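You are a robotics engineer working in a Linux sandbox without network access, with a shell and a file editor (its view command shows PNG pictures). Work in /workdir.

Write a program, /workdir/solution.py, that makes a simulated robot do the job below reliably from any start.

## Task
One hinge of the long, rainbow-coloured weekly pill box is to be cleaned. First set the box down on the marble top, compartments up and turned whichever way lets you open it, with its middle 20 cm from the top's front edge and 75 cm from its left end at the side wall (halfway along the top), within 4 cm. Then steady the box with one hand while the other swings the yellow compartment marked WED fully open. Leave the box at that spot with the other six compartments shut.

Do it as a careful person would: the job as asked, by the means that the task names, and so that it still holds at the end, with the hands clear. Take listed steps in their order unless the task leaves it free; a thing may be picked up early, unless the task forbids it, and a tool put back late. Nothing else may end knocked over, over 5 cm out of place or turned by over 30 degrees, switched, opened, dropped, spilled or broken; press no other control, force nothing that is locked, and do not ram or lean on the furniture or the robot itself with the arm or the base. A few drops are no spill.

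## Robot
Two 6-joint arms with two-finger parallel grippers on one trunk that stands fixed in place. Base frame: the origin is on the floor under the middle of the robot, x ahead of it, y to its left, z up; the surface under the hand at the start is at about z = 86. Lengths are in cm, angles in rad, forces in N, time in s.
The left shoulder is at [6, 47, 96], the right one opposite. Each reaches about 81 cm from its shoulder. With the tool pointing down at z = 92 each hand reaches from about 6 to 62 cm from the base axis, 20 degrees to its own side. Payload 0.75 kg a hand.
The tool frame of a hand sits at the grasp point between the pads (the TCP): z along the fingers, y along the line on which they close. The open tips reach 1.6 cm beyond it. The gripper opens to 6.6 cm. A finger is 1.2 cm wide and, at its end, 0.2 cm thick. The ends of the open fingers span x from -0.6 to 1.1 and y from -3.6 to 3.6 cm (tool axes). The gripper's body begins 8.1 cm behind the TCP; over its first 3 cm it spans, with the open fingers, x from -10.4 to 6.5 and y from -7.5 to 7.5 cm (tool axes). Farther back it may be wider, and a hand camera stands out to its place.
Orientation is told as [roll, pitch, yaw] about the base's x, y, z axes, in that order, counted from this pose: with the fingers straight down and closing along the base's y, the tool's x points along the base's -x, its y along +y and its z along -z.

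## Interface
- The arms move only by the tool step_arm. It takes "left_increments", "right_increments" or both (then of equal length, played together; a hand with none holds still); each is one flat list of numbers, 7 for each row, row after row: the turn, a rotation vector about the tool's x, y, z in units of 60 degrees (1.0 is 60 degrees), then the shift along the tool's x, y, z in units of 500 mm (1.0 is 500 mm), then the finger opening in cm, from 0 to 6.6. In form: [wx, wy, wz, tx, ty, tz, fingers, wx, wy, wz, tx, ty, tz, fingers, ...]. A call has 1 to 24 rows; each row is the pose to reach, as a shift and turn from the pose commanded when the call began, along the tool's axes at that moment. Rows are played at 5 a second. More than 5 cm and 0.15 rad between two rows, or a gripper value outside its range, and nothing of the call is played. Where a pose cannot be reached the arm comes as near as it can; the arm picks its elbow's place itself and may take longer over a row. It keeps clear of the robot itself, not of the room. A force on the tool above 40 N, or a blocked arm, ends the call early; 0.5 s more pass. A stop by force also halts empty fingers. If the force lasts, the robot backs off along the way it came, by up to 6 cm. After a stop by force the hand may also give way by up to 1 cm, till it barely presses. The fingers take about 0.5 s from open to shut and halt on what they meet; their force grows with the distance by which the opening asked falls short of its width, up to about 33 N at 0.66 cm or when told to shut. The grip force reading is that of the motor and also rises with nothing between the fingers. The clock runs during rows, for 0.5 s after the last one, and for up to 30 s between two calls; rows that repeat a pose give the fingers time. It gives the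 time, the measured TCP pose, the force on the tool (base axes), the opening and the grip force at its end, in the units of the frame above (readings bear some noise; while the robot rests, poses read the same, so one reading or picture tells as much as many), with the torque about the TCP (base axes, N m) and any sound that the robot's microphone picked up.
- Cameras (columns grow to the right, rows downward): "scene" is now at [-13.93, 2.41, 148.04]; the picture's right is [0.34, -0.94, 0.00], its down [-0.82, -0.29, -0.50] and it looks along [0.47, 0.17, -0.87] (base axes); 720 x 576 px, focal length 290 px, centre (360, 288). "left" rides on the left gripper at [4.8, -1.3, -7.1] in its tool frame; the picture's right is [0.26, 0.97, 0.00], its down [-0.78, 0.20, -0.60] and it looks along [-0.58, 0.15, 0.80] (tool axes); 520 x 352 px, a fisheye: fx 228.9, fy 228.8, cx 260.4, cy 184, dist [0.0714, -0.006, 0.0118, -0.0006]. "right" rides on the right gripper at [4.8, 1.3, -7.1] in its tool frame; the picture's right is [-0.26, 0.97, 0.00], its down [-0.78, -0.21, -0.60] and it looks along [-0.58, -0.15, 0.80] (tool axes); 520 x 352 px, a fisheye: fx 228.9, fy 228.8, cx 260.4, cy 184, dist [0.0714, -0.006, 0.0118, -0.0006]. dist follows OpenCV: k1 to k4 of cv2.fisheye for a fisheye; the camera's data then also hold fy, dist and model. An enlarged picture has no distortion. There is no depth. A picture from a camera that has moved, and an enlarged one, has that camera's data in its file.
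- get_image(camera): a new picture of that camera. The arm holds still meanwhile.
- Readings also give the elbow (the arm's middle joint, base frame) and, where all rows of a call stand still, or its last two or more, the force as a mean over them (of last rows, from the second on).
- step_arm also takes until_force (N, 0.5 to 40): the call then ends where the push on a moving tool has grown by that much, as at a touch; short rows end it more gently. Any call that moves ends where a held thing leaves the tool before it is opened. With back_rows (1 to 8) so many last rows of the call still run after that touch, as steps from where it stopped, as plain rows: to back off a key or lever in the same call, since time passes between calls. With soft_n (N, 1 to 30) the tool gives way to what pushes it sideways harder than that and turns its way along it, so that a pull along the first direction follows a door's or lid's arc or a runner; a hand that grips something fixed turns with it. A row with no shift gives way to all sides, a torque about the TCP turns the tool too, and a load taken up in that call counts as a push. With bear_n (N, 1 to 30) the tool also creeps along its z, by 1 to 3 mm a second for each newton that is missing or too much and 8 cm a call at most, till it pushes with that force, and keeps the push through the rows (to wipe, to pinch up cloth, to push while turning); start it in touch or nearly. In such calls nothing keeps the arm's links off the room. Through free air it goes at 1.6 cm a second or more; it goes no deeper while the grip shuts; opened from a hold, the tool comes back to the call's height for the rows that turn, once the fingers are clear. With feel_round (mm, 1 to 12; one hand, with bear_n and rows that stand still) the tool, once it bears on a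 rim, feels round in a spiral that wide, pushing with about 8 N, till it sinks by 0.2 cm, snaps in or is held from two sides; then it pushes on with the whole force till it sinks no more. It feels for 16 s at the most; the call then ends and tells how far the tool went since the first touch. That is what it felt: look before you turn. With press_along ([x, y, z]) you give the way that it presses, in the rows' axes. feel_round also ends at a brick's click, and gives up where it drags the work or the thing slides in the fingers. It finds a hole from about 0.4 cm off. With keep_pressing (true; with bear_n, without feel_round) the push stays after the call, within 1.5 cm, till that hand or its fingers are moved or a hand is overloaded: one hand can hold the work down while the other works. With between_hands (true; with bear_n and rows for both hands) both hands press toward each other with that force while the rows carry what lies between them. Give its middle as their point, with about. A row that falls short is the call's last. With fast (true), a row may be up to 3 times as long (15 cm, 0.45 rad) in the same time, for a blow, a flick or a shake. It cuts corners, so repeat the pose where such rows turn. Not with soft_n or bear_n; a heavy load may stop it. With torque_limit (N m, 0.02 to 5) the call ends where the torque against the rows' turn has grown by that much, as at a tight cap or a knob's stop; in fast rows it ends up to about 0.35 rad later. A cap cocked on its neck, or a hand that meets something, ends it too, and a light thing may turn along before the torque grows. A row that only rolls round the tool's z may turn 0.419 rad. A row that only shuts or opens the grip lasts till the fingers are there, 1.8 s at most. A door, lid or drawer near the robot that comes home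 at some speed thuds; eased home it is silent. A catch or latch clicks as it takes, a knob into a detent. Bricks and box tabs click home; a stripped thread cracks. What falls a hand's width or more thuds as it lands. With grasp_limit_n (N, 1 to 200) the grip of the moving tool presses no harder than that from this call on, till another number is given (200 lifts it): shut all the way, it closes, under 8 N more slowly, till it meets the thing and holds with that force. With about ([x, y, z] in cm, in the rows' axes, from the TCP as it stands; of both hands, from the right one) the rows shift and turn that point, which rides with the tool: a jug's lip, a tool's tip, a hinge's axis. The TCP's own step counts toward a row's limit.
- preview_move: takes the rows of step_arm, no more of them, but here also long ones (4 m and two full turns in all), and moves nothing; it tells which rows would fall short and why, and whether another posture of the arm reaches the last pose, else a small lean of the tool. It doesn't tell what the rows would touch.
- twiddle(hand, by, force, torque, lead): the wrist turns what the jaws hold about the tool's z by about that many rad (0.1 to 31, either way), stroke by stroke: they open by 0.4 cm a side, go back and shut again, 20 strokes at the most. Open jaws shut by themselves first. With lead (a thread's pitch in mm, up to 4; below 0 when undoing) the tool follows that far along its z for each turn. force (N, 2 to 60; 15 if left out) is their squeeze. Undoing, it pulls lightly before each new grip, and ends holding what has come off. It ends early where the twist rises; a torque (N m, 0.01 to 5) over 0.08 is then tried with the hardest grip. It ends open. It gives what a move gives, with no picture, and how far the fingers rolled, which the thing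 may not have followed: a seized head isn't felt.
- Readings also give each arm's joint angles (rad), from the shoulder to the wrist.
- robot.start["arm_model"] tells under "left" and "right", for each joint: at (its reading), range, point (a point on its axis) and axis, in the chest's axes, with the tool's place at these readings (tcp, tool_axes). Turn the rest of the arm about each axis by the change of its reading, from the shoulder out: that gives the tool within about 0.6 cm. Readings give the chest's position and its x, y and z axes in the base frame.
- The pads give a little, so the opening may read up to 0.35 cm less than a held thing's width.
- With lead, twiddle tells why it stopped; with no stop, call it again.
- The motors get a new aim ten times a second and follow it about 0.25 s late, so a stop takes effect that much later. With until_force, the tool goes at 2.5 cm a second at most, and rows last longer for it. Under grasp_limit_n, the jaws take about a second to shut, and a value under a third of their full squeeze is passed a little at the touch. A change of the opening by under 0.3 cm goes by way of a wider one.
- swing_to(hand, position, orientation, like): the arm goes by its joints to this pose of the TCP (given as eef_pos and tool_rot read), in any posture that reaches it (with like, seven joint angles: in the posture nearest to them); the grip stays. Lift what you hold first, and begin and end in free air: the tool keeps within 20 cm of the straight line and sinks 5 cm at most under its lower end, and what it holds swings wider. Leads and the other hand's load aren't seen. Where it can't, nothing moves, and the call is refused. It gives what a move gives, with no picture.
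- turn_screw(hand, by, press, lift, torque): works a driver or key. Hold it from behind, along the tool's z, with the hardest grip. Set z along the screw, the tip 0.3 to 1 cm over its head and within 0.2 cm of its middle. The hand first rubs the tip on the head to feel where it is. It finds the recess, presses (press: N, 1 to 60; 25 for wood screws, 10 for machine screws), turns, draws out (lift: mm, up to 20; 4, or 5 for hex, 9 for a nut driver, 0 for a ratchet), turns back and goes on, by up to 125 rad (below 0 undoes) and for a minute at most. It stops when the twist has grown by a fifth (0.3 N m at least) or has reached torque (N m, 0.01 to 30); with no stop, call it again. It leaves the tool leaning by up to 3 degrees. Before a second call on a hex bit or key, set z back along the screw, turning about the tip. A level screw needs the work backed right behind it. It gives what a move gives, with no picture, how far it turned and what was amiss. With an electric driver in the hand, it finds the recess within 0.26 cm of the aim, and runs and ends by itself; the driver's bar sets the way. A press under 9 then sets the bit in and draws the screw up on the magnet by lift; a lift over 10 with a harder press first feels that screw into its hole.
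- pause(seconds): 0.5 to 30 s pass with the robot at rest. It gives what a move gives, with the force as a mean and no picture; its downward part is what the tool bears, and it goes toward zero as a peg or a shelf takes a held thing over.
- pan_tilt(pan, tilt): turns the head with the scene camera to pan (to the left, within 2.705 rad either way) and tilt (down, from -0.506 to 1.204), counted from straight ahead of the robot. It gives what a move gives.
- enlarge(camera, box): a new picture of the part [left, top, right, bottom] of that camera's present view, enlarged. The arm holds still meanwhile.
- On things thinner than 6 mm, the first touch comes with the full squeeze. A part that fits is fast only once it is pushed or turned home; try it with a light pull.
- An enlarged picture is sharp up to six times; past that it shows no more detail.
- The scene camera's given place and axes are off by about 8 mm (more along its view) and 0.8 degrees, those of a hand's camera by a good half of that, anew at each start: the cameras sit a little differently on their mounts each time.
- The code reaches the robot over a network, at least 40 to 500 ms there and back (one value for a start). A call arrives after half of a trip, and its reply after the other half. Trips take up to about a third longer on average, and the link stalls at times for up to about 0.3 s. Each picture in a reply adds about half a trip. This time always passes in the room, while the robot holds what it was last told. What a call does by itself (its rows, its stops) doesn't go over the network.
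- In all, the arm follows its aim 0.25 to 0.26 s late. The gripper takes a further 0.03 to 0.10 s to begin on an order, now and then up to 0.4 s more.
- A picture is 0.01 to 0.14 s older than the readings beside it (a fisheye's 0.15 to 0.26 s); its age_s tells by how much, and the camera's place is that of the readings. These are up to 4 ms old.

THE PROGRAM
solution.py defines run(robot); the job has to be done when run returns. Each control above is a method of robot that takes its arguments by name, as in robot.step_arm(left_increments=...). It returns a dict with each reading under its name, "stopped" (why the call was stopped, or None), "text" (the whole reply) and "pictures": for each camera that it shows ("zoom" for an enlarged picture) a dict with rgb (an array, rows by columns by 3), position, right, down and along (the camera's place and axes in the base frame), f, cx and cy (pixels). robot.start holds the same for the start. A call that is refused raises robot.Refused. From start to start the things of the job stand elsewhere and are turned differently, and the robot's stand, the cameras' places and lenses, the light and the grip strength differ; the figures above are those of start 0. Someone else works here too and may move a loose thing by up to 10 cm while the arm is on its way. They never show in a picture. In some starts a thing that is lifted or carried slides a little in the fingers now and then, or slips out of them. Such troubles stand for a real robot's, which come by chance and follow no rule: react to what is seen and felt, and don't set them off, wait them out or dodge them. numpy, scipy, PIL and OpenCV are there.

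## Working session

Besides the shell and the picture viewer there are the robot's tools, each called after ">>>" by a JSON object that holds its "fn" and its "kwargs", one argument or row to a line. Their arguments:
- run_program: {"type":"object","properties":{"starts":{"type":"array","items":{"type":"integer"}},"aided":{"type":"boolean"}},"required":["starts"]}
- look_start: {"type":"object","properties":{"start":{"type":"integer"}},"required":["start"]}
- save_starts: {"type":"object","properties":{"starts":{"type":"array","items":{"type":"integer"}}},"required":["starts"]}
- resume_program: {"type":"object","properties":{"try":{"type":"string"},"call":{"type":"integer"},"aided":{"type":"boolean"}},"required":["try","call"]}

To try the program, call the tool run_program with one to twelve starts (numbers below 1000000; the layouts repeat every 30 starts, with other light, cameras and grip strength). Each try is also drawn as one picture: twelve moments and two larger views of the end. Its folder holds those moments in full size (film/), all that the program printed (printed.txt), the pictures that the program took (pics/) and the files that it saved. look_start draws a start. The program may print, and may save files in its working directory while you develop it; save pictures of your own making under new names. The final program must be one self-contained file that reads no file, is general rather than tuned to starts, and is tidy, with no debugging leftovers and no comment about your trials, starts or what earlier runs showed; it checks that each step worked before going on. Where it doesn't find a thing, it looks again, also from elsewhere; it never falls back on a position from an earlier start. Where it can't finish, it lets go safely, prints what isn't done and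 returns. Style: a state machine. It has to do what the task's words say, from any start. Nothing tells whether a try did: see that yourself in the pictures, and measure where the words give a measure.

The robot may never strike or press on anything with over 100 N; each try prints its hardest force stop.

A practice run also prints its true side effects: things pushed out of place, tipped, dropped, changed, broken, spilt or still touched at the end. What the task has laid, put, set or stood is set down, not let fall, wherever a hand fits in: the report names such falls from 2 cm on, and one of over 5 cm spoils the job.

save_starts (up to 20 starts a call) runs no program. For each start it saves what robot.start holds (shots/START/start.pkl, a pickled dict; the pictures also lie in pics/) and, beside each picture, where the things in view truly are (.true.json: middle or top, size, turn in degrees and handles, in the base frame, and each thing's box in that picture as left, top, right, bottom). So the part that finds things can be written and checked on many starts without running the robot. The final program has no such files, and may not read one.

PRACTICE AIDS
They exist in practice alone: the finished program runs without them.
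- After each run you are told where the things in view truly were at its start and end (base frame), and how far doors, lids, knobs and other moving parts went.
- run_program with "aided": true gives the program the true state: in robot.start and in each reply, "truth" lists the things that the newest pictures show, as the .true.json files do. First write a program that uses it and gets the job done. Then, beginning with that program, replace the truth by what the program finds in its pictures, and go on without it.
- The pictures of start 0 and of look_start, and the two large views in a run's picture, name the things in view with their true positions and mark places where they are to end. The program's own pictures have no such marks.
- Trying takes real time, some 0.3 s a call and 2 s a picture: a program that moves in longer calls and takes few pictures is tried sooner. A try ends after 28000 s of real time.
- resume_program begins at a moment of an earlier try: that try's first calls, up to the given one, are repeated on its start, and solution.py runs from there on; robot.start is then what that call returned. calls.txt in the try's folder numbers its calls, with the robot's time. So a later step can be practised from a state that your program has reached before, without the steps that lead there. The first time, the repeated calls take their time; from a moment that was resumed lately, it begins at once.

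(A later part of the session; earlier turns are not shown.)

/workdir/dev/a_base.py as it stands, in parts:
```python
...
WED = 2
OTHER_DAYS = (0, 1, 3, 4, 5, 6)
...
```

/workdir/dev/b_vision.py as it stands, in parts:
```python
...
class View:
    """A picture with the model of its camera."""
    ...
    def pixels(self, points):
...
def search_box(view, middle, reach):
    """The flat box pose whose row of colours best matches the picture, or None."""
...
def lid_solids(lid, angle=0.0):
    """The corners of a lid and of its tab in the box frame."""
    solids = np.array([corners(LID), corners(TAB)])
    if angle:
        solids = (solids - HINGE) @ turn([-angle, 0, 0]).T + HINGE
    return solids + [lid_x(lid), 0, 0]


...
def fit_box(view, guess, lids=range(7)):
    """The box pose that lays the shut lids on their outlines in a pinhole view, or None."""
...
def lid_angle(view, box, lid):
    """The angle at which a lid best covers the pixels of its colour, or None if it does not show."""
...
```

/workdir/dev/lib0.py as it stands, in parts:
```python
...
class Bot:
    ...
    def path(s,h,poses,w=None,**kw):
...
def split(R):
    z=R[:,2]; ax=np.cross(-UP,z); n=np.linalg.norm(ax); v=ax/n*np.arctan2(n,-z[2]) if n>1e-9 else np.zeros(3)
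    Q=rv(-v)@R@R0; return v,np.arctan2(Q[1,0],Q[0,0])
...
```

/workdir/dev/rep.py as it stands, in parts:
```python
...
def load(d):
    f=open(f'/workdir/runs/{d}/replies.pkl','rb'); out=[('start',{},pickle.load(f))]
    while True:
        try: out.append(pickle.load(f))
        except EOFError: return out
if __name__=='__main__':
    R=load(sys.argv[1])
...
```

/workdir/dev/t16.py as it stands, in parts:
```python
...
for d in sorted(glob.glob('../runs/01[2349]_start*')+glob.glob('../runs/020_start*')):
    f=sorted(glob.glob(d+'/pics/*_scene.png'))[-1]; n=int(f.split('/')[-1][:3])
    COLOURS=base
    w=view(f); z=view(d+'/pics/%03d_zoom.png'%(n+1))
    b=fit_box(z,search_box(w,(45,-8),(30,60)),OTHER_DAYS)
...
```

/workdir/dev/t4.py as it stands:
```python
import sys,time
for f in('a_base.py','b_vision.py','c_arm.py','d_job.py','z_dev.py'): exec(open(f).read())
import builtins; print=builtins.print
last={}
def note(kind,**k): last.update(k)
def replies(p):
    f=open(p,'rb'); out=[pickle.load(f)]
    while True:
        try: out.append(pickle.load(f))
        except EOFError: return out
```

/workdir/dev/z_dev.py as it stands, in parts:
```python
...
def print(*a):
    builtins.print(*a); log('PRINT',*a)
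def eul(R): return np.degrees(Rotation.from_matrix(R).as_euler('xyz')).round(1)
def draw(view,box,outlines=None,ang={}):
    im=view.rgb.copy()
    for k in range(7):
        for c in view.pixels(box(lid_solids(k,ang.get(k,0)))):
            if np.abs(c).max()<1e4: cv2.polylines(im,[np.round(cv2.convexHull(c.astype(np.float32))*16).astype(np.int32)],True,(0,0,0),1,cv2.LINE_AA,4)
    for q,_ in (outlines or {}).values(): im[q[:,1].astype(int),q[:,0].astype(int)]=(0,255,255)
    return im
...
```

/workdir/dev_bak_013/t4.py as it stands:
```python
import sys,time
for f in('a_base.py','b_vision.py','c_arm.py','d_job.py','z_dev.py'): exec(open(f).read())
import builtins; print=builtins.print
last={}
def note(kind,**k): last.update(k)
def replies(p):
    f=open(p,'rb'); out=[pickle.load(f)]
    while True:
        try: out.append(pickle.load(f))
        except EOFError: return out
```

View /workdir/pics/ends_029.png

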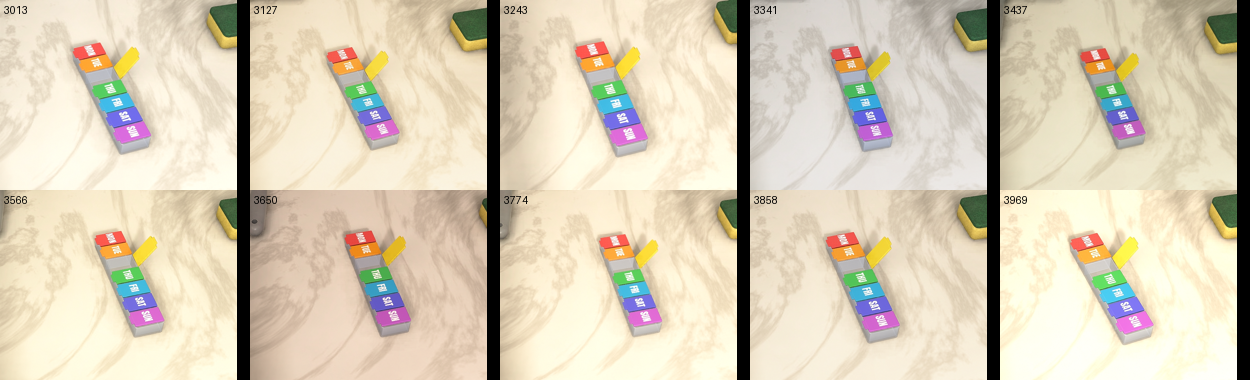

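>>> {"fn": "run_program", "kwargs": {
  "starts": [4020,4112,4206,4328,4424,4519,4621,4714,4810,4902]
}}

```text
start 4020: the program ran to its end; ended at 151 s after 89 calls; force stops 0; side effects: none; picture: runs/030_start4020/film.png
truly, at the start (base frame, cm): pill box middle [42.4, 8.2, 87.1], turned 140.0 degrees; marble top top [63.5, -10.0, 86.0], turned -90.0 degrees; flip middle [44.5, 6.6, 88.4], turned to -0.0 degrees (shut 0.0, open 125.0); flip middle [36.4, 13.2, 88.4], turned to -0.0 degrees (shut 0.0, open 125.0); flip middle [46.5, 5.0, 88.4], turned to -0.0 degrees (shut 0.0, open 125.0); flip middle [48.5, 3.3, 88.4], turned to -0.0 degrees (shut 0.0, open 125.0); flip middle [42.5, 8.3, 88.4], turned to -0.0 degrees (shut 0.0, open 125.0); flip middle [38.5, 11.6, 88.4], turned to -0.0 degrees (shut 0.0, open 125.0); flip middle [40.5, 9.9, 88.4], turned to -0.0 degrees (shut 0.0, open 125.0); sponge middle [62.0, -32.0, 87.6]; squeegee middle [67.0, 10.0, 87.2], turned -90.0 degrees
truly, at the end (base frame, cm): pill box middle [47.4, -10.0, 87.1], turned -124.0 degrees; marble top top [63.5, -10.0, 86.0], turned -90.0 degrees; flip middle [51.7, -9.8, 90.1], turned to 125.0 degrees (shut 0.0, open 125.0); flip middle [42.9, -16.4, 88.4], turned to -0.0 degrees (shut 0.0, open 125.0); flip middle [44.4, -14.3, 88.4], turned to -0.0 degrees (shut 0.0, open 125.0); flip middle [45.8, -12.1, 88.4], turned to -0.0 degrees (shut 0.0, open 125.0); flip middle [47.3, -9.9, 88.4], turned to -0.0 degrees (shut 0.0, open 125.0); flip middle [50.2, -5.6, 88.4], turned to -0.0 degrees (shut 0.0, open 125.0); flip middle [51.7, -3.5, 88.4], turned to -0.0 degrees (shut 0.0, open 125.0); sponge middle [62.0, -32.0, 87.6]; plastic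 cup middle [64.0, -45.0, 91.0], turned -90.0 degrees
truly, parts that move: flip turns from 0 (shut) to 125 (open) degrees: -0 at the start, -0 to -0 on the way, -0 at the end; flip turns from 0 (shut) to 125 (open) degrees: -0 at the start, -0 to -0 on the way, -0 at the end; flip turns from 0 (shut) to 125 (open) degrees: -0 at the start, -0 to -0 on the way, -0 at the end; flip turns from 0 (shut) to 125 (open) degrees: -0 at the start, -0 to -0 on the way, -0 at the end; flip turns from 0 (shut) to 125 (open) degrees: -0 at the start, -0 to -0 on the way, -0 at the end; flip turns from 0 (shut) to 125 (open) degrees: -0 at the start, -0 to -0 on the way, -0 at the end; flip turns from 0 (shut) to 125 (open) degrees: -0 at the start, -0 to -0 on the way, -0 at the end; top left drawer slides from 0 (shut) to 420 (open) mm: -0 at the start, -0 to -0 on the way, -0 at the end
The box lies on its spot with WED fully open and the other lids shut.

start 4112: the program ran to its end; ended at 120 s after 75 calls; force stops 0; side effects: none; picture: runs/030_start4112/film.png
truly, at the start (base frame, cm): pill box middle [43.7, 5.4, 87.1], turned -94.0 degrees; marble top top [63.5, -10.0, 86.0], turned -90.0 degrees; flip middle [43.8, 8.0, 88.4], turned to -0.0 degrees (shut 0.0, open 125.0); flip middle [44.2, 13.2, 88.4], turned to -0.0 degrees (shut 0.0, open 125.0); flip middle [44.0, 10.6, 88.4], turned to -0.0 degrees (shut 0.0, open 125.0); flip middle [43.6, 5.4, 88.4], turned to -0.0 degrees (shut 0.0, open 125.0); flip middle [43.1, -2.4, 88.4], turned to -0.0 degrees (shut 0.0, open 125.0); flip middle [43.4, 2.8, 88.4], turned to -0.0 degrees (shut 0.0, open 125.0); flip middle [43.2, 0.2, 88.4], turned to -0.0 degrees (shut 0.0, open 125.0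); squeegee middle [67.0, 10.0, 87.2], turned -90.0 degrees; top left drawer middle [52.6, 42.5, 69.3], slid to -0.0 (shut 0.0, open 42.0)
truly, at the end (base frame, cm): pill box middle [47.3, -8.9, 87.1], turned -119.0 degrees; marble top top [63.5, -10.0, 86.0], turned -90.0 degrees; flip middle [51.5, -8.3, 90.1], turned to 125.0 degrees (shut 0.0, open 125.0); flip middle [43.4, -15.7, 88.4], turned to -0.0 degrees (shut 0.0, open 125.0); flip middle [44.7, -13.5, 88.4], turned to -0.0 degrees (shut 0.0, open 125.0); flip middle [46.0, -11.2, 88.4], turned to -0.0 degrees (shut 0.0, open 125.0); flip middle [47.2, -8.9, 88.4], turned to -0.0 degrees (shut 0.0, open 125.0); flip middle [49.7, -4.3, 88.4], turned to -0.0 degrees (shut 0.0, open 125.0); flip middle [51.0, -2.1, 88.4], turned to -0.0 degrees (shut 0.0, open 125.0); sponge middle [62.0, -32.0, 87.6]; plastic cup middle [64.0, -45.0, 91.0], turned -90.0 degrees
truly, parts that move: flip turns from 0 (shut) to 125 (open) degrees: -0 at the start, -0 to -0 on the way, -0 at the end; flip turns from 0 (shut) to 125 (open) degrees: -0 at the start, -0 to -0 on the way, -0 at the end; flip turns from 0 (shut) to 125 (open) degrees: -0 at the start, -0 to -0 on the way, -0 at the end; flip turns from 0 (shut) to 125 (open) degrees: -0 at the start, -0 to -0 on the way, -0 at the end; flip turns from 0 (shut) to 125 (open) degrees: -0 at the start, -0 to -0 on the way, -0 at the end; flip turns from 0 (shut) to 125 (open) degrees: -0 at the start, -0 to -0 on the way, -0 at the end; flip turns from 0 (shut) to 125 (open) degrees: -0 at the start, -0 to -0 on the way, -0 at the end; top left drawer slides from 0 (shut) to 420 (open) mm: -0 at the start, -0 to -0 on the way, -0 at the end
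The box lies on its spot with WED fully open and the other lids shut.

start 4206: the program ran to its end; ended at 217 s after 100 calls; force stops 0; side effects: none; picture: runs/030_start4206/film.png
truly, at the start (base frame, cm): pill box middle [43.2, 8.4, 87.1], turned 121.0 degrees; marble top top [63.5, -10.0, 86.0], turned -90.0 degrees; flip middle [44.6, 6.2, 88.4], turned to -0.0 degrees (shut 0.0, open 125.0); flip middle [39.3, 15.1, 88.4], turned to -0.0 degrees (shut 0.0, open 125.0); flip middle [40.6, 12.9, 88.4], turned to -0.0 degrees (shut 0.0, open 125.0); flip middle [41.9, 10.7, 88.4], turned to -0.0 degrees (shut 0.0, open 125.0); flip middle [47.3, 1.8, 88.4], turned to -0.0 degrees (shut 0.0, open 125.0); flip middle [46.0, 4.0, 88.4], turned to -0.0 degrees (shut 0.0, open 125.0); flip middle [43.3, 8.4, 88.4], turned to -0.0 degrees (shut 0.0, open 125.0); sponge middle [62.0, -32.0, 87.6]
truly, at the end (base frame, cm): pill box middle [46.8, -9.6, 87.1], turned -125.0 degrees; marble top top [63.5, -10.0, 86.0], turned -90.0 degrees; flip middle [51.1, -9.5, 90.1], turned to 125.0 degrees (shut 0.0, open 125.0); flip middle [42.3, -16.0, 88.4], turned to -0.0 degrees (shut 0.0, open 125.0); flip middle [43.8, -13.8, 88.4], turned to -0.0 degrees (shut 0.0, open 125.0); flip middle [45.3, -11.7, 88.4], turned to -0.0 degrees (shut 0.0, open 125.0); flip middle [46.8, -9.6, 88.4], turned to -0.0 degrees (shut 0.0, open 125.0); flip middle [49.7, -5.3, 88.4], turned to -0.0 degrees (shut 0.0, open 125.0); flip middle [51.2, -3.2, 88.4], turned to -0.0 degrees (shut 0.0, open 125.0); sponge middle [62.0, -32.0, 87.6]; plastic cup middle [64.0, -45.0, 91.0], turned -90.0 degrees
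truly, parts that move: flip turns from 0 (shut) to 125 (open) degrees: -0 at the start, -0 to -0 on the way, -0 at the end; flip turns from 0 (shut) to 125 (open) degrees: -0 at the start, -0 to -0 on the way, -0 at the end; flip turns from 0 (shut) to 125 (open) degrees: -0 at the start, -0 to -0 on the way, -0 at the end; flip turns from 0 (shut) to 125 (open) degrees: -0 at the start, -0 to -0 on the way, -0 at the end; flip turns from 0 (shut) to 125 (open) degrees: -0 at the start, -0 to -0 on the way, -0 at the end; flip turns from 0 (shut) to 125 (open) degrees: -0 at the start, -0 to -0 on the way, -0 at the end; flip turns from 0 (shut) to 125 (open) degrees: -0 at the start, -0 to -0 on the way, -0 at the end; top left drawer slides from 0 (shut) to 420 (open) mm: -0 at the start, -0 to -0 on the way, -0 at the end
Could not let go and clear the hands: the left arm: out of reach
The box lies on its spot with WED fully open and the other lids shut.

start 4328: the program ran to its end; ended at 171 s after 95 calls; force stops 0; side effects: none; picture: runs/030_start4328/film.png
truly, at the start (base frame, cm): pill box middle [44.5, 7.8, 87.1], turned 56.0 degrees; marble top top [63.5, -10.0, 86.0], turned -90.0 degrees; flip middle [43.1, 5.6, 88.4], turned to -0.0 degrees (shut 0.0, open 125.0); flip middle [40.3, 1.2, 88.4], turned to -0.0 degrees (shut 0.0, open 125.0); flip middle [41.7, 3.4, 88.4], turned to -0.0 degrees (shut 0.0, open 125.0); flip middle [44.6, 7.7, 88.4], turned to -0.0 degrees (shut 0.0, open 125.0); flip middle [46.0, 9.9, 88.4], turned to -0.0 degrees (shut 0.0, open 125.0); flip middle [47.5, 12.1, 88.4], turned to -0.0 degrees (shut 0.0, open 125.0); flip middle [48.9, 14.2, 88.4], turned to -0.0 degrees (shut 0.0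, open 125.0); sponge middle [62.0, -32.0, 87.6]
truly, at the end (base frame, cm): pill box middle [47.5, -9.9, 87.1], turned -127.0 degrees; marble top top [63.5, -10.0, 86.0], turned -90.0 degrees; flip middle [51.8, -9.9, 90.1], turned to 124.9 degrees (shut 0.0, open 125.0); flip middle [42.7, -16.1, 88.4], turned to -0.0 degrees (shut 0.0, open 125.0); flip middle [44.2, -14.0, 88.4], turned to -0.0 degrees (shut 0.0, open 125.0); flip middle [45.8, -12.0, 88.4], turned to -0.0 degrees (shut 0.0, open 125.0); flip middle [47.4, -9.9, 88.4], turned to -0.0 degrees (shut 0.0, open 125.0); flip middle [50.5, -5.7, 88.4], turned to -0.0 degrees (shut 0.0, open 125.0); flip middle [52.1, -3.7, 88.4], turned to -0.0 degrees (shut 0.0, open 125.0); sponge middle [62.0, -32.0, 87.6]; plastic cup middle [64.0, -45.0, 91.0], turned -90.0 degrees
truly, parts that move: flip turns from 0 (shut) to 125 (open) degrees: -0 at the start, -0 to -0 on the way, -0 at the end; flip turns from 0 (shut) to 125 (open) degrees: -0 at the start, -0 to -0 on the way, -0 at the end; flip turns from 0 (shut) to 125 (open) degrees: -0 at the start, -0 to -0 on the way, -0 at the end; flip turns from 0 (shut) to 125 (open) degrees: -0 at the start, -0 to -0 on the way, -0 at the end; flip turns from 0 (shut) to 125 (open) degrees: -0 at the start, -0 to -0 on the way, -0 at the end; flip turns from 0 (shut) to 125 (open) degrees: -0 at the start, -0 to -0 on the way, -0 at the end; flip turns from 0 (shut) to 125 (open) degrees: -0 at the start, -0 to -0 on the way, -0 at the end; top left drawer slides from 0 (shut) to 420 (open) mm: -0 at the start, -0 to -0 on the way, -0 at the end
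The box lies on its spot with WED fully open and the other lids shut.

start 4424: the program ran to its end; ended at 159 s after 105 calls; force stops 0; side effects: none; picture: runs/030_start4424/film.png
truly, at the start (base frame, cm): pill box middle [43.9, 3.4, 87.1], turned -118.0 degrees; marble top top [63.5, -10.0, 86.0], turned -90.0 degrees; flip middle [45.0, 5.8, 88.4], turned to -0.0 degrees (shut 0.0, open 125.0); flip middle [40.2, -3.5, 88.4], turned to -0.0 degrees (shut 0.0, open 125.0); flip middle [41.4, -1.2, 88.4], turned to -0.0 degrees (shut 0.0, open 125.0); flip middle [43.8, 3.4, 88.4], turned to -0.0 degrees (shut 0.0, open 125.0); flip middle [42.6, 1.1, 88.4], turned to -0.0 degrees (shut 0.0, open 125.0); flip middle [46.2, 8.1, 88.4], turned to -0.0 degrees (shut 0.0, open 125.0); flip middle [47.4, 10.4, 88.4], turned to -0.0 degrees (shut 0.0, open 125.0)
truly, at the end (base frame, cm): pill box middle [47.0, -9.3, 87.1], turned -127.0 degrees; marble top top [63.5, -10.0, 86.0], turned -90.0 degrees; flip middle [51.3, -9.3, 90.1], turned to 125.0 degrees (shut 0.0, open 125.0); flip middle [42.2, -15.4, 88.4], turned to -0.0 degrees (shut 0.0, open 125.0); flip middle [43.8, -13.4, 88.4], turned to -0.0 degrees (shut 0.0, open 125.0); flip middle [45.3, -11.3, 88.4], turned to -0.0 degrees (shut 0.0, open 125.0); flip middle [46.9, -9.2, 88.4], turned to -0.0 degrees (shut 0.0, open 125.0); flip middle [50.0, -5.1, 88.4], turned to -0.0 degrees (shut 0.0, open 125.0); flip middle [51.6, -3.0, 88.4], turned to -0.0 degrees (shut 0.0, open 125.0); sponge middle [62.0, -32.0, 87.6]; plastic cup middle [64.0, -45.0, 91.0], turned -90.0 degrees
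truly, parts that move: flip turns from 0 (shut) to 125 (open) degrees: -0 at the start, -0 to -0 on the way, -0 at the end; flip turns from 0 (shut) to 125 (open) degrees: -0 at the start, -0 to -0 on the way, -0 at the end; flip turns from 0 (shut) to 125 (open) degrees: -0 at the start, -0 to -0 on the way, -0 at the end; flip turns from 0 (shut) to 125 (open) degrees: -0 at the start, -0 to -0 on the way, -0 at the end; flip turns from 0 (shut) to 125 (open) degrees: -0 at the start, -0 to -0 on the way, -0 at the end; flip turns from 0 (shut) to 125 (open) degrees: -0 at the start, -0 to -0 on the way, -0 at the end; flip turns from 0 (shut) to 125 (open) degrees: -0 at the start, -0 to -0 on the way, -0 at the end; left cupboard door turns from 0 (shut) to 105 (open) degrees: 0 at the start, 0 to 0 on the way, 0 at the end
Could not shut another lid: the right arm has no way to [49.8 -5.4 97.8]
Could not shut another lid: the right arm has no way to [49.7 -5.4 97.8]
Could not shut another lid: the right arm has no way to [49.8 -5.4 97.8]
Could not shut another lid: the right arm has no way to [49.7 -5.4 97.8]
The box lies on its spot with WED fully open and the other lids shut.

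start 4519: the program ran to its end; ended at 174 s after 97 calls; force stops 0; side effects: none; picture: runs/030_start4519/film.png
truly, at the start (base frame, cm): pill box middle [42.7, 6.1, 87.1], turned -25.0 degrees; marble top top [63.5, -10.0, 86.0], turned -90.0 degrees; flip middle [40.3, 7.1, 88.4], turned to -0.0 degrees (shut 0.0, open 125.0); flip middle [35.6, 9.3, 88.4], turned to -0.0 degrees (shut 0.0, open 125.0); flip middle [38.0, 8.2, 88.4], turned to -0.0 degrees (shut 0.0, open 125.0); flip middle [42.7, 6.0, 88.4], turned to -0.0 degrees (shut 0.0, open 125.0); flip middle [45.0, 4.9, 88.4], turned to -0.0 degrees (shut 0.0, open 125.0); flip middle [47.4, 3.8, 88.4], turned to -0.0 degrees (shut 0.0, open 125.0); flip middle [49.7, 2.7, 88.4], turned to -0.0 degrees (shut 0.0, open 125.0); squeegee middle [67.0, 10.0, 87.2], turned -90.0 degrees; top left drawer middle [52.6, 42.5, 69.3], slid to -0.0 (shut 0.0, open 42.0)
truly, at the end (base frame, cm): pill box middle [47.3, -9.6, 87.1], turned -126.0 degrees; marble top top [63.5, -10.0, 86.0], turned -90.0 degrees; flip middle [51.6, -9.6, 90.1], turned to 125.0 degrees (shut 0.0, open 125.0); flip middle [42.6, -15.9, 88.4], turned to -0.0 degrees (shut 0.0, open 125.0); flip middle [44.2, -13.8, 88.4], turned to -0.0 degrees (shut 0.0, open 125.0); flip middle [45.7, -11.7, 88.4], turned to -0.0 degrees (shut 0.0, open 125.0); flip middle [47.2, -9.6, 88.4], turned to -0.0 degrees (shut 0.0, open 125.0); flip middle [50.3, -5.4, 88.4], turned to -0.0 degrees (shut 0.0, open 125.0); flip middle [51.9, -3.3, 88.4], turned to -0.0 degrees (shut 0.0, open 125.0); sponge middle [62.0, -32.0, 87.6]; plastic cup middle [64.0, -45.0, 91.0], turned -90.0 degrees
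truly, parts that move: flip turns from 0 (shut) to 125 (open) degrees: -0 at the start, -0 to -0 on the way, -0 at the end; flip turns from 0 (shut) to 125 (open) degrees: -0 at the start, -0 to -0 on the way, -0 at the end; flip turns from 0 (shut) to 125 (open) degrees: -0 at the start, -0 to -0 on the way, -0 at the end; flip turns from 0 (shut) to 125 (open) degrees: -0 at the start, -0 to -0 on the way, -0 at the end; flip turns from 0 (shut) to 125 (open) degrees: -0 at the start, -0 to -0 on the way, -0 at the end; flip turns from 0 (shut) to 125 (open) degrees: -0 at the start, -0 to -0 on the way, -0 at the end; flip turns from 0 (shut) to 125 (open) degrees: -0 at the start, -0 to -0 on the way, -0 at the end; top left drawer slides from 0 (shut) to 420 (open) mm: -0 at the start, -0 to -0 on the way, -0 at the end
The box lies on its spot with WED fully open and the other lids shut.

start 4621: the program ran to its end; ended at 178 s after 96 calls; force stops 0; side effects: none; picture: runs/030_start4621/film.png
truly, at the start (base frame, cm): pill box middle [45.8, 7.3, 87.1], turned 110.0 degrees; marble top top [63.5, -5.0, 86.0], turned -90.0 degrees; flip middle [46.8, 4.9, 88.4], turned to -0.0 degrees (shut 0.0, open 125.0); flip middle [43.2, 14.7, 88.4], turned to -0.0 degrees (shut 0.0, open 125.0); flip middle [44.1, 12.2, 88.4], turned to -0.0 degrees (shut 0.0, open 125.0); flip middle [45.0, 9.8, 88.4], turned to -0.0 degrees (shut 0.0, open 125.0); flip middle [45.9, 7.3, 88.4], turned to -0.0 degrees (shut 0.0, open 125.0); flip middle [47.7, 2.4, 88.4], turned to -0.0 degrees (shut 0.0, open 125.0); flip middle [48.5, 0.0, 88.4], turned to -0.0 degrees (shut 0.0, open 125.0); squeegee middle [67.0, 15.0, 87.2], turned -90.0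 degrees; sponge middle [62.0, -27.0, 87.6]
truly, at the end (base frame, cm): pill box middle [47.4, -4.9, 87.1], turned -165.0 degrees; marble top top [63.5, -5.0, 86.0], turned -90.0 degrees; flip middle [50.8, -7.5, 90.1], turned to 125.0 degrees (shut 0.0, open 125.0); flip middle [39.9, -6.9, 88.4], turned to -0.0 degrees (shut 0.0, open 125.0); flip middle [42.4, -6.2, 88.4], turned to -0.0 degrees (shut 0.0, open 125.0); flip middle [44.9, -5.5, 88.4], turned to -0.0 degrees (shut 0.0, open 125.0); flip middle [47.4, -4.8, 88.4], turned to -0.0 degrees (shut 0.0, open 125.0); flip middle [52.4, -3.4, 88.4], turned to -0.0 degrees (shut 0.0, open 125.0); sponge middle [62.0, -27.0, 87.6]; flip middle [54.9, -2.7, 88.4], turned to -0.0 degrees (shut 0.0, open 125.0); plastic cup middle [64.0, -40.0, 91.0], turned -90.0 degrees
truly, parts that move: flip turns from 0 (shut) to 125 (open) degrees: -0 at the start, -0 to -0 on the way, -0 at the end; flip turns from 0 (shut) to 125 (open) degrees: -0 at the start, -0 to -0 on the way, -0 at the end; flip turns from 0 (shut) to 125 (open) degrees: -0 at the start, -0 to -0 on the way, -0 at the end; flip turns from 0 (shut) to 125 (open) degrees: -0 at the start, -0 to -0 on the way, -0 at the end; flip turns from 0 (shut) to 125 (open) degrees: -0 at the start, -0 to -0 on the way, -0 at the end; flip turns from 0 (shut) to 125 (open) degrees: -0 at the start, -0 to -0 on the way, -0 at the end; flip turns from 0 (shut) to 125 (open) degrees: -0 at the start, -0 to -0 on the way, -0 at the end; left cupboard door turns from 0 (shut) to 105 (open) degrees: 0 at the start, 0 to 0 on the way, 0 at the end
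The box lies on its spot with WED fully open and the other lids shut.

start 4714: the program ran to its end; ended at 155 s after 91 calls; force stops 0; side effects: none; picture: runs/030_start4714/film.png
truly, at the start (base frame, cm): pill box middle [40.4, 6.5, 87.1], turned 142.0 degrees; marble top top [58.5, -10.0, 86.0], turned -90.0 degrees; flip middle [42.5, 5.0, 88.4], turned to -0.0 degrees (shut 0.0, open 125.0); flip middle [34.3, 11.4, 88.4], turned to -0.0 degrees (shut 0.0, open 125.0); flip middle [36.4, 9.8, 88.4], turned to -0.0 degrees (shut 0.0, open 125.0); flip middle [38.4, 8.2, 88.4], turned to -0.0 degrees (shut 0.0, open 125.0); flip middle [40.5, 6.6, 88.4], turned to -0.0 degrees (shut 0.0, open 125.0); flip middle [44.6, 3.4, 88.4], turned to -0.0 degrees (shut 0.0, open 125.0); flip middle [46.6, 1.8, 88.4], turned to -0.0 degrees (shut 0.0, open 125.0); sponge middle [57.0, -32.0, 87.6]; squeegee middle [62.0, 10.0, 87.2], turned -90.0 degrees; toothbrush middle [74.5, -11.0, 86.8], turned -87.0 degrees; plastic cup middle [59.0, -45.0, 91.0], turned -90.0 degrees
truly, at the end (base frame, cm): pill box middle [42.4, -10.4, 87.1], turned -161.0 degrees; marble top top [58.5, -10.0, 86.0], turned -90.0 degrees; flip middle [46.0, -12.8, 90.1], turned to 125.0 degrees (shut 0.0, open 125.0); flip middle [35.0, -12.8, 88.4], turned to -0.0 degrees (shut 0.0, open 125.0); flip middle [37.5, -11.9, 88.4], turned to -0.0 degrees (shut 0.0, open 125.0); flip middle [39.9, -11.1, 88.4], turned to -0.0 degrees (shut 0.0, open 125.0); flip middle [42.4, -10.3, 88.4], turned to -0.0 degrees (shut 0.0, open 125.0); flip middle [47.3, -8.6, 88.4], turned to -0.0 degrees (shut 0.0, open 125.0); flip middle [49.8, -7.7, 88.4], turned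 to -0.0 degrees (shut 0.0, open 125.0); sponge middle [57.0, -32.0, 87.6]; plastic cup middle [59.0, -45.0, 91.0], turned -90.0 degrees
truly, parts that move: flip turns from 0 (shut) to 125 (open) degrees: -0 at the start, -0 to -0 on the way, -0 at the end; flip turns from 0 (shut) to 125 (open) degrees: -0 at the start, -0 to -0 on the way, -0 at the end; flip turns from 0 (shut) to 125 (open) degrees: -0 at the start, -0 to -0 on the way, -0 at the end; flip turns from 0 (shut) to 125 (open) degrees: -0 at the start, -0 to -0 on the way, -0 at the end; flip turns from 0 (shut) to 125 (open) degrees: -0 at the start, -0 to -0 on the way, -0 at the end; flip turns from 0 (shut) to 125 (open) degrees: -0 at the start, -0 to -0 on the way, -0 at the end; flip turns from 0 (shut) to 125 (open) degrees: -0 at the start, -0 to -0 on the way, -0 at the end; top left drawer slides from 0 (shut) to 420 (open) mm: -0 at the start, -0 to -0 on the way, -0 at the end
The box lies on its spot with WED fully open and the other lids shut.

start 4810: the program ran to its end; ended at 140 s after 72 calls; force stops 0; side effects: none; picture: runs/030_start4810/film.png
truly, at the start (base frame, cm): pill box middle [38.4, 1.4, 87.1], turned -135.0 degrees; marble top top [58.5, -10.0, 86.0], turned -90.0 degrees; flip middle [40.2, 3.3, 88.4], turned to -0.0 degrees (shut 0.0, open 125.0); flip middle [42.0, 5.2, 88.4], turned to -0.0 degrees (shut 0.0, open 125.0); flip middle [43.8, 7.0, 88.4], turned to -0.0 degrees (shut 0.0, open 125.0); flip middle [32.9, -4.1, 88.4], turned to -0.0 degrees (shut 0.0, open 125.0); flip middle [38.3, 1.5, 88.4], turned to -0.0 degrees (shut 0.0, open 125.0); flip middle [34.7, -2.2, 88.4], turned to -0.0 degrees (shut 0.0, open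 125.0); flip middle [36.5, -0.4, 88.4], turned to -0.0 degrees (shut 0.0, open 125.0); squeegee middle [62.0, 10.0, 87.2], turned -90.0 degrees; sponge middle [57.0, -32.0, 87.6]
truly, at the end (base frame, cm): pill box middle [42.5, -9.8, 87.1], turned -164.0 degrees; marble top top [58.5, -10.0, 86.0], turned -90.0 degrees; flip middle [45.9, -12.4, 90.1], turned to 125.0 degrees (shut 0.0, open 125.0); flip middle [34.9, -11.8, 88.4], turned to -0.0 degrees (shut 0.0, open 125.0); flip middle [37.4, -11.1, 88.4], turned to -0.0 degrees (shut 0.0, open 125.0); flip middle [39.9, -10.4, 88.4], turned to -0.0 degrees (shut 0.0, open 125.0); flip middle [42.4, -9.7, 88.4], turned to -0.0 degrees (shut 0.0, open 125.0); flip middle [47.4, -8.3, 88.4], turned to -0.0 degrees (shut 0.0, open 125.0); flip middle [49.9, -7.6, 88.4], turned to -0.0 degrees (shut 0.0, open 125.0); sponge middle [57.0, -32.0, 87.6]; plastic cup middle [59.0, -45.0, 91.0], turned -90.0 degrees; top left drawer middle [47.6, 42.5, 69.3], slid to -0.0 (shut 0.0, open 42.0)
truly, parts that move: flip turns from 0 (shut) to 125 (open) degrees: -0 at the start, -0 to -0 on the way, -0 at the end; flip turns from 0 (shut) to 125 (open) degrees: -0 at the start, -0 to -0 on the way, -0 at the end; flip turns from 0 (shut) to 125 (open) degrees: -0 at the start, -0 to -0 on the way, -0 at the end; flip turns from 0 (shut) to 125 (open) degrees: -0 at the start, -0 to -0 on the way, -0 at the end; flip turns from 0 (shut) to 125 (open) degrees: -0 at the start, -0 to -0 on the way, -0 at the end; flip turns from 0 (shut) to 125 (open) degrees: -0 at the start, -0 to -0 on the way, -0 at the end; flip turns from 0 (shut) to 125 (open) degrees: -0 at the start, -0 to -0 on the way, -0 at the end; top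 left drawer slides from 0 (shut) to 420 (open) mm: -0 at the start, -0 to -0 on the way, -0 at the end
The box lies on its spot with WED fully open and the other lids shut.

start 4902: the program ran to its end; ended at 139 s after 78 calls; force stops 0; side effects: none; picture: runs/030_start4902/film.png
truly, at the start (base frame, cm): pill box middle [38.6, 5.6, 87.1], turned -151.0 degrees; marble top top [58.5, -10.0, 86.0], turned -90.0 degrees; flip middle [40.8, 7.0, 88.4], turned to -0.0 degrees (shut 0.0, open 125.0); flip middle [38.6, 5.7, 88.4], turned to -0.0 degrees (shut 0.0, open 125.0); flip middle [36.3, 4.4, 88.4], turned to -0.0 degrees (shut 0.0, open 125.0); flip middle [34.0, 3.1, 88.4], turned to -0.0 degrees (shut 0.0, open 125.0); flip middle [43.1, 8.2, 88.4], turned to -0.0 degrees (shut 0.0, open 125.0); flip middle [31.8, 1.8, 88.4], turned to -0.0 degrees (shut 0.0, open 125.0); flip middle [45.3, 9.5, 88.4], turned to -0.0 degrees (shut 0.0, open 125.0); squeegee middle [62.0, 10.0, 87.2], turned -90.0 degrees; sponge middle [57.0, -32.0, 87.6]
truly, at the end (base frame, cm): pill box middle [42.1, -10.0, 87.1], turned -164.0 degrees; marble top top [58.5, -10.0, 86.0], turned -90.0 degrees; flip middle [45.6, -12.5, 90.1], turned to 125.0 degrees (shut 0.0, open 125.0); flip middle [34.6, -12.1, 88.4], turned to -0.0 degrees (shut 0.0, open 125.0); flip middle [37.1, -11.3, 88.4], turned to -0.0 degrees (shut 0.0, open 125.0); flip middle [39.6, -10.6, 88.4], turned to -0.0 degrees (shut 0.0, open 125.0); flip middle [42.1, -9.9, 88.4], turned to -0.0 degrees (shut 0.0, open 125.0); flip middle [47.1, -8.4, 88.4], turned to -0.0 degrees (shut 0.0, open 125.0); flip middle [49.6, -7.7, 88.4], turned to -0.0 degrees (shut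 0.0, open 125.0); sponge middle [57.0, -32.0, 87.6]; plastic cup middle [59.0, -45.0, 91.0], turned -90.0 degrees
truly, parts that move: flip turns from 0 (shut) to 125 (open) degrees: -0 at the start, -0 to -0 on the way, -0 at the end; flip turns from 0 (shut) to 125 (open) degrees: -0 at the start, -0 to -0 on the way, -0 at the end; flip turns from 0 (shut) to 125 (open) degrees: -0 at the start, -0 to -0 on the way, -0 at the end; flip turns from 0 (shut) to 125 (open) degrees: -0 at the start, -0 to -0 on the way, -0 at the end; flip turns from 0 (shut) to 125 (open) degrees: -0 at the start, -0 to -0 on the way, -0 at the end; flip turns from 0 (shut) to 125 (open) degrees: -0 at the start, -0 to -0 on the way, -0 at the end; flip turns from 0 (shut) to 125 (open) degrees: -0 at the start, -0 to -0 on the way, -0 at the end; top left drawer slides from 0 (shut) to 420 (open) mm: -0 at the start, -0 to -0 on the way, -0 at the end
The box lies on its spot with WED fully open and the other lids shut.
```

```bash
cd /workdir; ls runs/030_start4424/pics/*_zoom.png | tail -7 | tr '\n' ' '; cat > dev/t24.py <<'E'
import sys,json,glob
from PIL import Image
exec(open('/workdir/dev/t4.py').read().replace("open(f)","open('/workdir/dev/'+f)"))
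def pic(p):
    j=json.load(open(p[:-4]+'.json')); j['rgb']=np.array(Image.open(p).convert('RGB')); return View(j)
def ends(d,n=1):
    P=sorted(glob.glob(d+'/pics/*_scene.png')); out=[]
    for p in P[4:][-n:]:
        z=p[:-13]+'%03d_zoom.png'%(int(p[-13:-10])+1)
        if glob.glob(z): out.append((pic(p),pic(z),z))
    return out
if __name__=='__main__':
    ims=[]
    for wide,v,z in ends(sys.argv[1],5):
        b=search_box(wide,np.array([45,-5,86.]),(30,60)); b=fit_box(v,b,OTHER_DAYS)
        A=[lid_angle(v,b,k) for k in range(7)]; print(z[-12:],b.p,eul(b.R),'%.2f'%last['share'],np.degrees(A))
        ims.append((v,b,A))
    v,b,A=ims[0]; col=np.array([[255,0,0],[255,128,0],[255,255,0],[0,200,0],[0,200,255],[0,0,255],[200,0,200],[0,0,0],[255,255,255]],np.uint8)
    im=np.hstack([draw(v,b,None,dict(enumerate(A))),col[v.labels]]); Image.fromarray(im).resize((im.shape[1]*2//3,im.shape[0]*2//3)).save('/workdir/pics/t24.png')
E
python dev/t24.py runs/030_start4424
```

```text
runs/030_start4424/pics/096_zoom.png runs/030_start4424/pics/101_zoom.png runs/030_start4424/pics/106_zoom.png runs/030_start4424/pics/111_zoom.png runs/030_start4424/pics/116_zoom.png runs/030_start4424/pics/119_zoom.png runs/030_start4424/pics/122_zoom.png 106_zoom.png [ 46.88 -10.36  83.86] [  -0.5   -0.7 -127.2] 0.86 [  0.5  35.  125.    0.5   0.5   0.5   0.5]
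111_zoom.png [ 46.95 -10.37  83.8 ] [  -0.4   -0.6 -127.2] 0.86 [  0.5  36.5 125.    0.5   0.5   0.5   0.5]AttributeError: 'numpy.float64' object has no attribute 'degrees'

The above exception was the direct cause of the following exception:

Traceback (most recent call last):
  File "/workdir/dev/t24.py", line 16, in <module>
    A=[lid_angle(v,b,k) for k in range(7)]; print(z[-12:],b.p,eul(b.R),'%.2f'%last['share'],np.degrees(A))
                                                                                            ~~~~~~~~~~^^^
TypeError: loop of ufunc does not support argument 0 of type numpy.float64 which has no callable degrees method
```

View /workdir/pics/t24.png

```text
The path /workdir/pics/t24.png does not exist. Please provide a valid path.
```

```bash
cd /workdir; sed -i "s/np.degrees(A))/np.degrees(np.array(A,float)))/" dev/t24.py; python dev/t24.py runs/030_start4424
```

```text
106_zoom.png [ 46.88 -10.36  83.86] [  -0.5   -0.7 -127.2] 0.86 [  0.5  35.  125.    0.5   0.5   0.5   0.5]
111_zoom.png [ 46.95 -10.37  83.8 ] [  -0.4   -0.6 -127.2] 0.86 [  0.5  36.5 125.    0.5   0.5   0.5   0.5]
116_zoom.png [ 46.94 -10.37  83.8 ] [  -0.5   -0.6 -127.1] 0.87 [  0.5   nan 125.    0.5   0.5   0.5   0.5]
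119_zoom.png [ 47.21 -10.3   84.01] [   0.    -0.6 -127. ] 0.89 [  2.    nan 125.    0.5   0.5   0.5   0.5]
122_zoom.png [ 46.34 -10.17  83.61] [  -0.6   -0.5 -127.1] 0.86 [  0.5   2.  125.    0.5   0.5   0.5   0.5]
```

View /workdir/pics/t24.png

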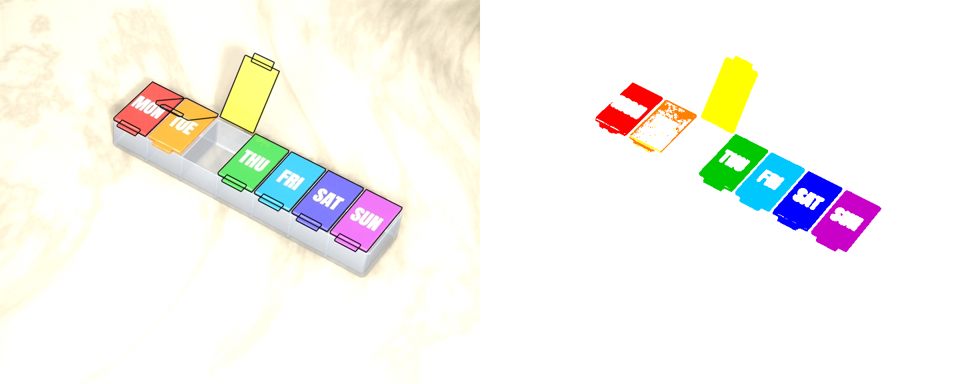

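```bash
cd /workdir; cat > dev/t25.py <<'E'
import sys; sys.path.insert(0,'/workdir/dev')
from t24 import *
import multiprocessing as mp
def one(d):
    E=ends(d,1)
    if not E: return None
    wide,v,z=E[0]
    b=search_box(wide,np.array([45,-5,86.]),(30,60)); b=b and fit_box(v,b,OTHER_DAYS)
    if b is None: return None
    sm=cv2.GaussianBlur(v.rgb,(0,0),0.7).astype(np.float32)/255; h,s,val=cv2.split(cv2.cvtColor(sm,cv2.COLOR_RGB2HSV)); out=[d.split('start')[-1]]
    for k,a in ((0,0),(1,0),(2,np.radians(125))):
        m=np.zeros(h.shape,np.uint8); cv2.fillConvexPoly(m,cv2.convexHull(v.pixels(b(lid_solids(k,a)))[0].astype(np.int32)),1); m=cv2.erode(m,np.ones((9,9)))>0
        m&=s>0.8*np.percentile(s[m],80); hh=(h[m]+90)%360-90
        out+=[*np.percentile(hh,[3,97]),np.median(s[m]),np.median(val[m])]
    return out
ds=[d for r in('014','019','020','022','029','030') for d in glob.glob(f'/workdir/runs/{r}_start*') if not d.endswith('2563')]
with mp.Pool(4) as p: R=[r for r in p.map(one,ds) if r]
A=np.array([r[1:] for r in R]); print(len(R))
def show(idx):
    for i in idx: print('%5s'%R[i][0],'MON %3.0f %3.0f s%.2f v%.2f | TUE %3.0f %3.0f s%.2f v%.2f | WED %3.0f %3.0f s%.2f v%.2f'%tuple(A[i]))
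print('highest TUE hue'); show(np.argsort(-A[:,5])[:7]); print('lowest WED hue'); show(np.argsort(A[:,8])[:6]); print('lowest TUE sat'); show(np.argsort(A[:,6])[:3]); print('lowest MON sat'); show(np.argsort(A[:,2])[:2]); print('range',A.min(0).round(2),A.max(0).round(2))
E
python dev/t25.py
```

```text
58
highest TUE hue
 4424 MON   2   3 s0.62 v1.00 | TUE  39  41 s0.72 v1.00 | WED  60  60 s0.52 v1.00
   19 MON   0   2 s0.62 v1.00 | TUE  38  39 s0.77 v1.00 | WED  60  60 s0.58 v1.00
 3969 MON   4   5 s0.65 v1.00 | TUE  37  38 s0.75 v1.00 | WED  56  58 s0.70 v1.00
 2347 MON   4   5 s0.64 v1.00 | TUE  37  38 s0.71 v1.00 | WED  57  59 s0.64 v1.00
 2225 MON   4   5 s0.67 v1.00 | TUE  35  37 s0.77 v1.00 | WED  52  55 s0.76 v1.00
   11 MON   1   2 s0.66 v0.88 | TUE  35  37 s0.85 v0.91 | WED  54  56 s0.80 v0.85
 2469 MON   4   6 s0.68 v1.00 | TUE  35  37 s0.78 v1.00 | WED  53  55 s0.75 v1.00
lowest WED hue
 4112 MON   3   5 s0.77 v0.94 | TUE  29  31 s0.92 v0.98 | WED  44  47 s0.75 v1.00
 3650 MON   2   3 s0.72 v0.91 | TUE  30  32 s0.89 v0.93 | WED  46  47 s0.85 v0.89
 2972 MON   3   4 s0.74 v0.88 | TUE  32  33 s0.91 v0.91 | WED  49  50 s0.75 v0.97
   12 MON   3   4 s0.72 v0.83 | TUE  32  33 s0.86 v0.85 | WED  49  50 s0.86 v0.82
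  486 MON   2   3 s0.73 v0.86 | TUE  32  33 s0.90 v0.89 | WED  49  50 s0.75 v0.93
 2133 MON   2   3 s0.70 v0.93 | TUE  32  33 s0.83 v0.95 | WED  49  50 s0.82 v0.92
lowest TUE sat
 2347 MON   4   5 s0.64 v1.00 | TUE  37  38 s0.71 v1.00 | WED  57  59 s0.64 v1.00
 4424 MON   2   3 s0.62 v1.00 | TUE  39  41 s0.72 v1.00 | WED  60  60 s0.52 v1.00
   20 MON   4   5 s0.66 v0.98 | TUE  34  36 s0.73 v0.99 | WED  53  55 s0.66 v0.99
lowest MON sat
 4424 MON   2   3 s0.62 v1.00 | TUE  39  41 s0.72 v1.00 | WED  60  60 s0.52 v1.00
   19 MON   0   2 s0.62 v1.00 | TUE  38  39 s0.77 v1.00 | WED  60  60 s0.58 v1.00
range [-0.4   0.81  0.62  0.82 29.14 30.51  0.71  0.84 44.18 46.6   0.52  0.82] [ 4.14  5.56  0.77  1.   39.38 40.87  0.92  1.   59.58 60.46  0.86  1.  ]
```

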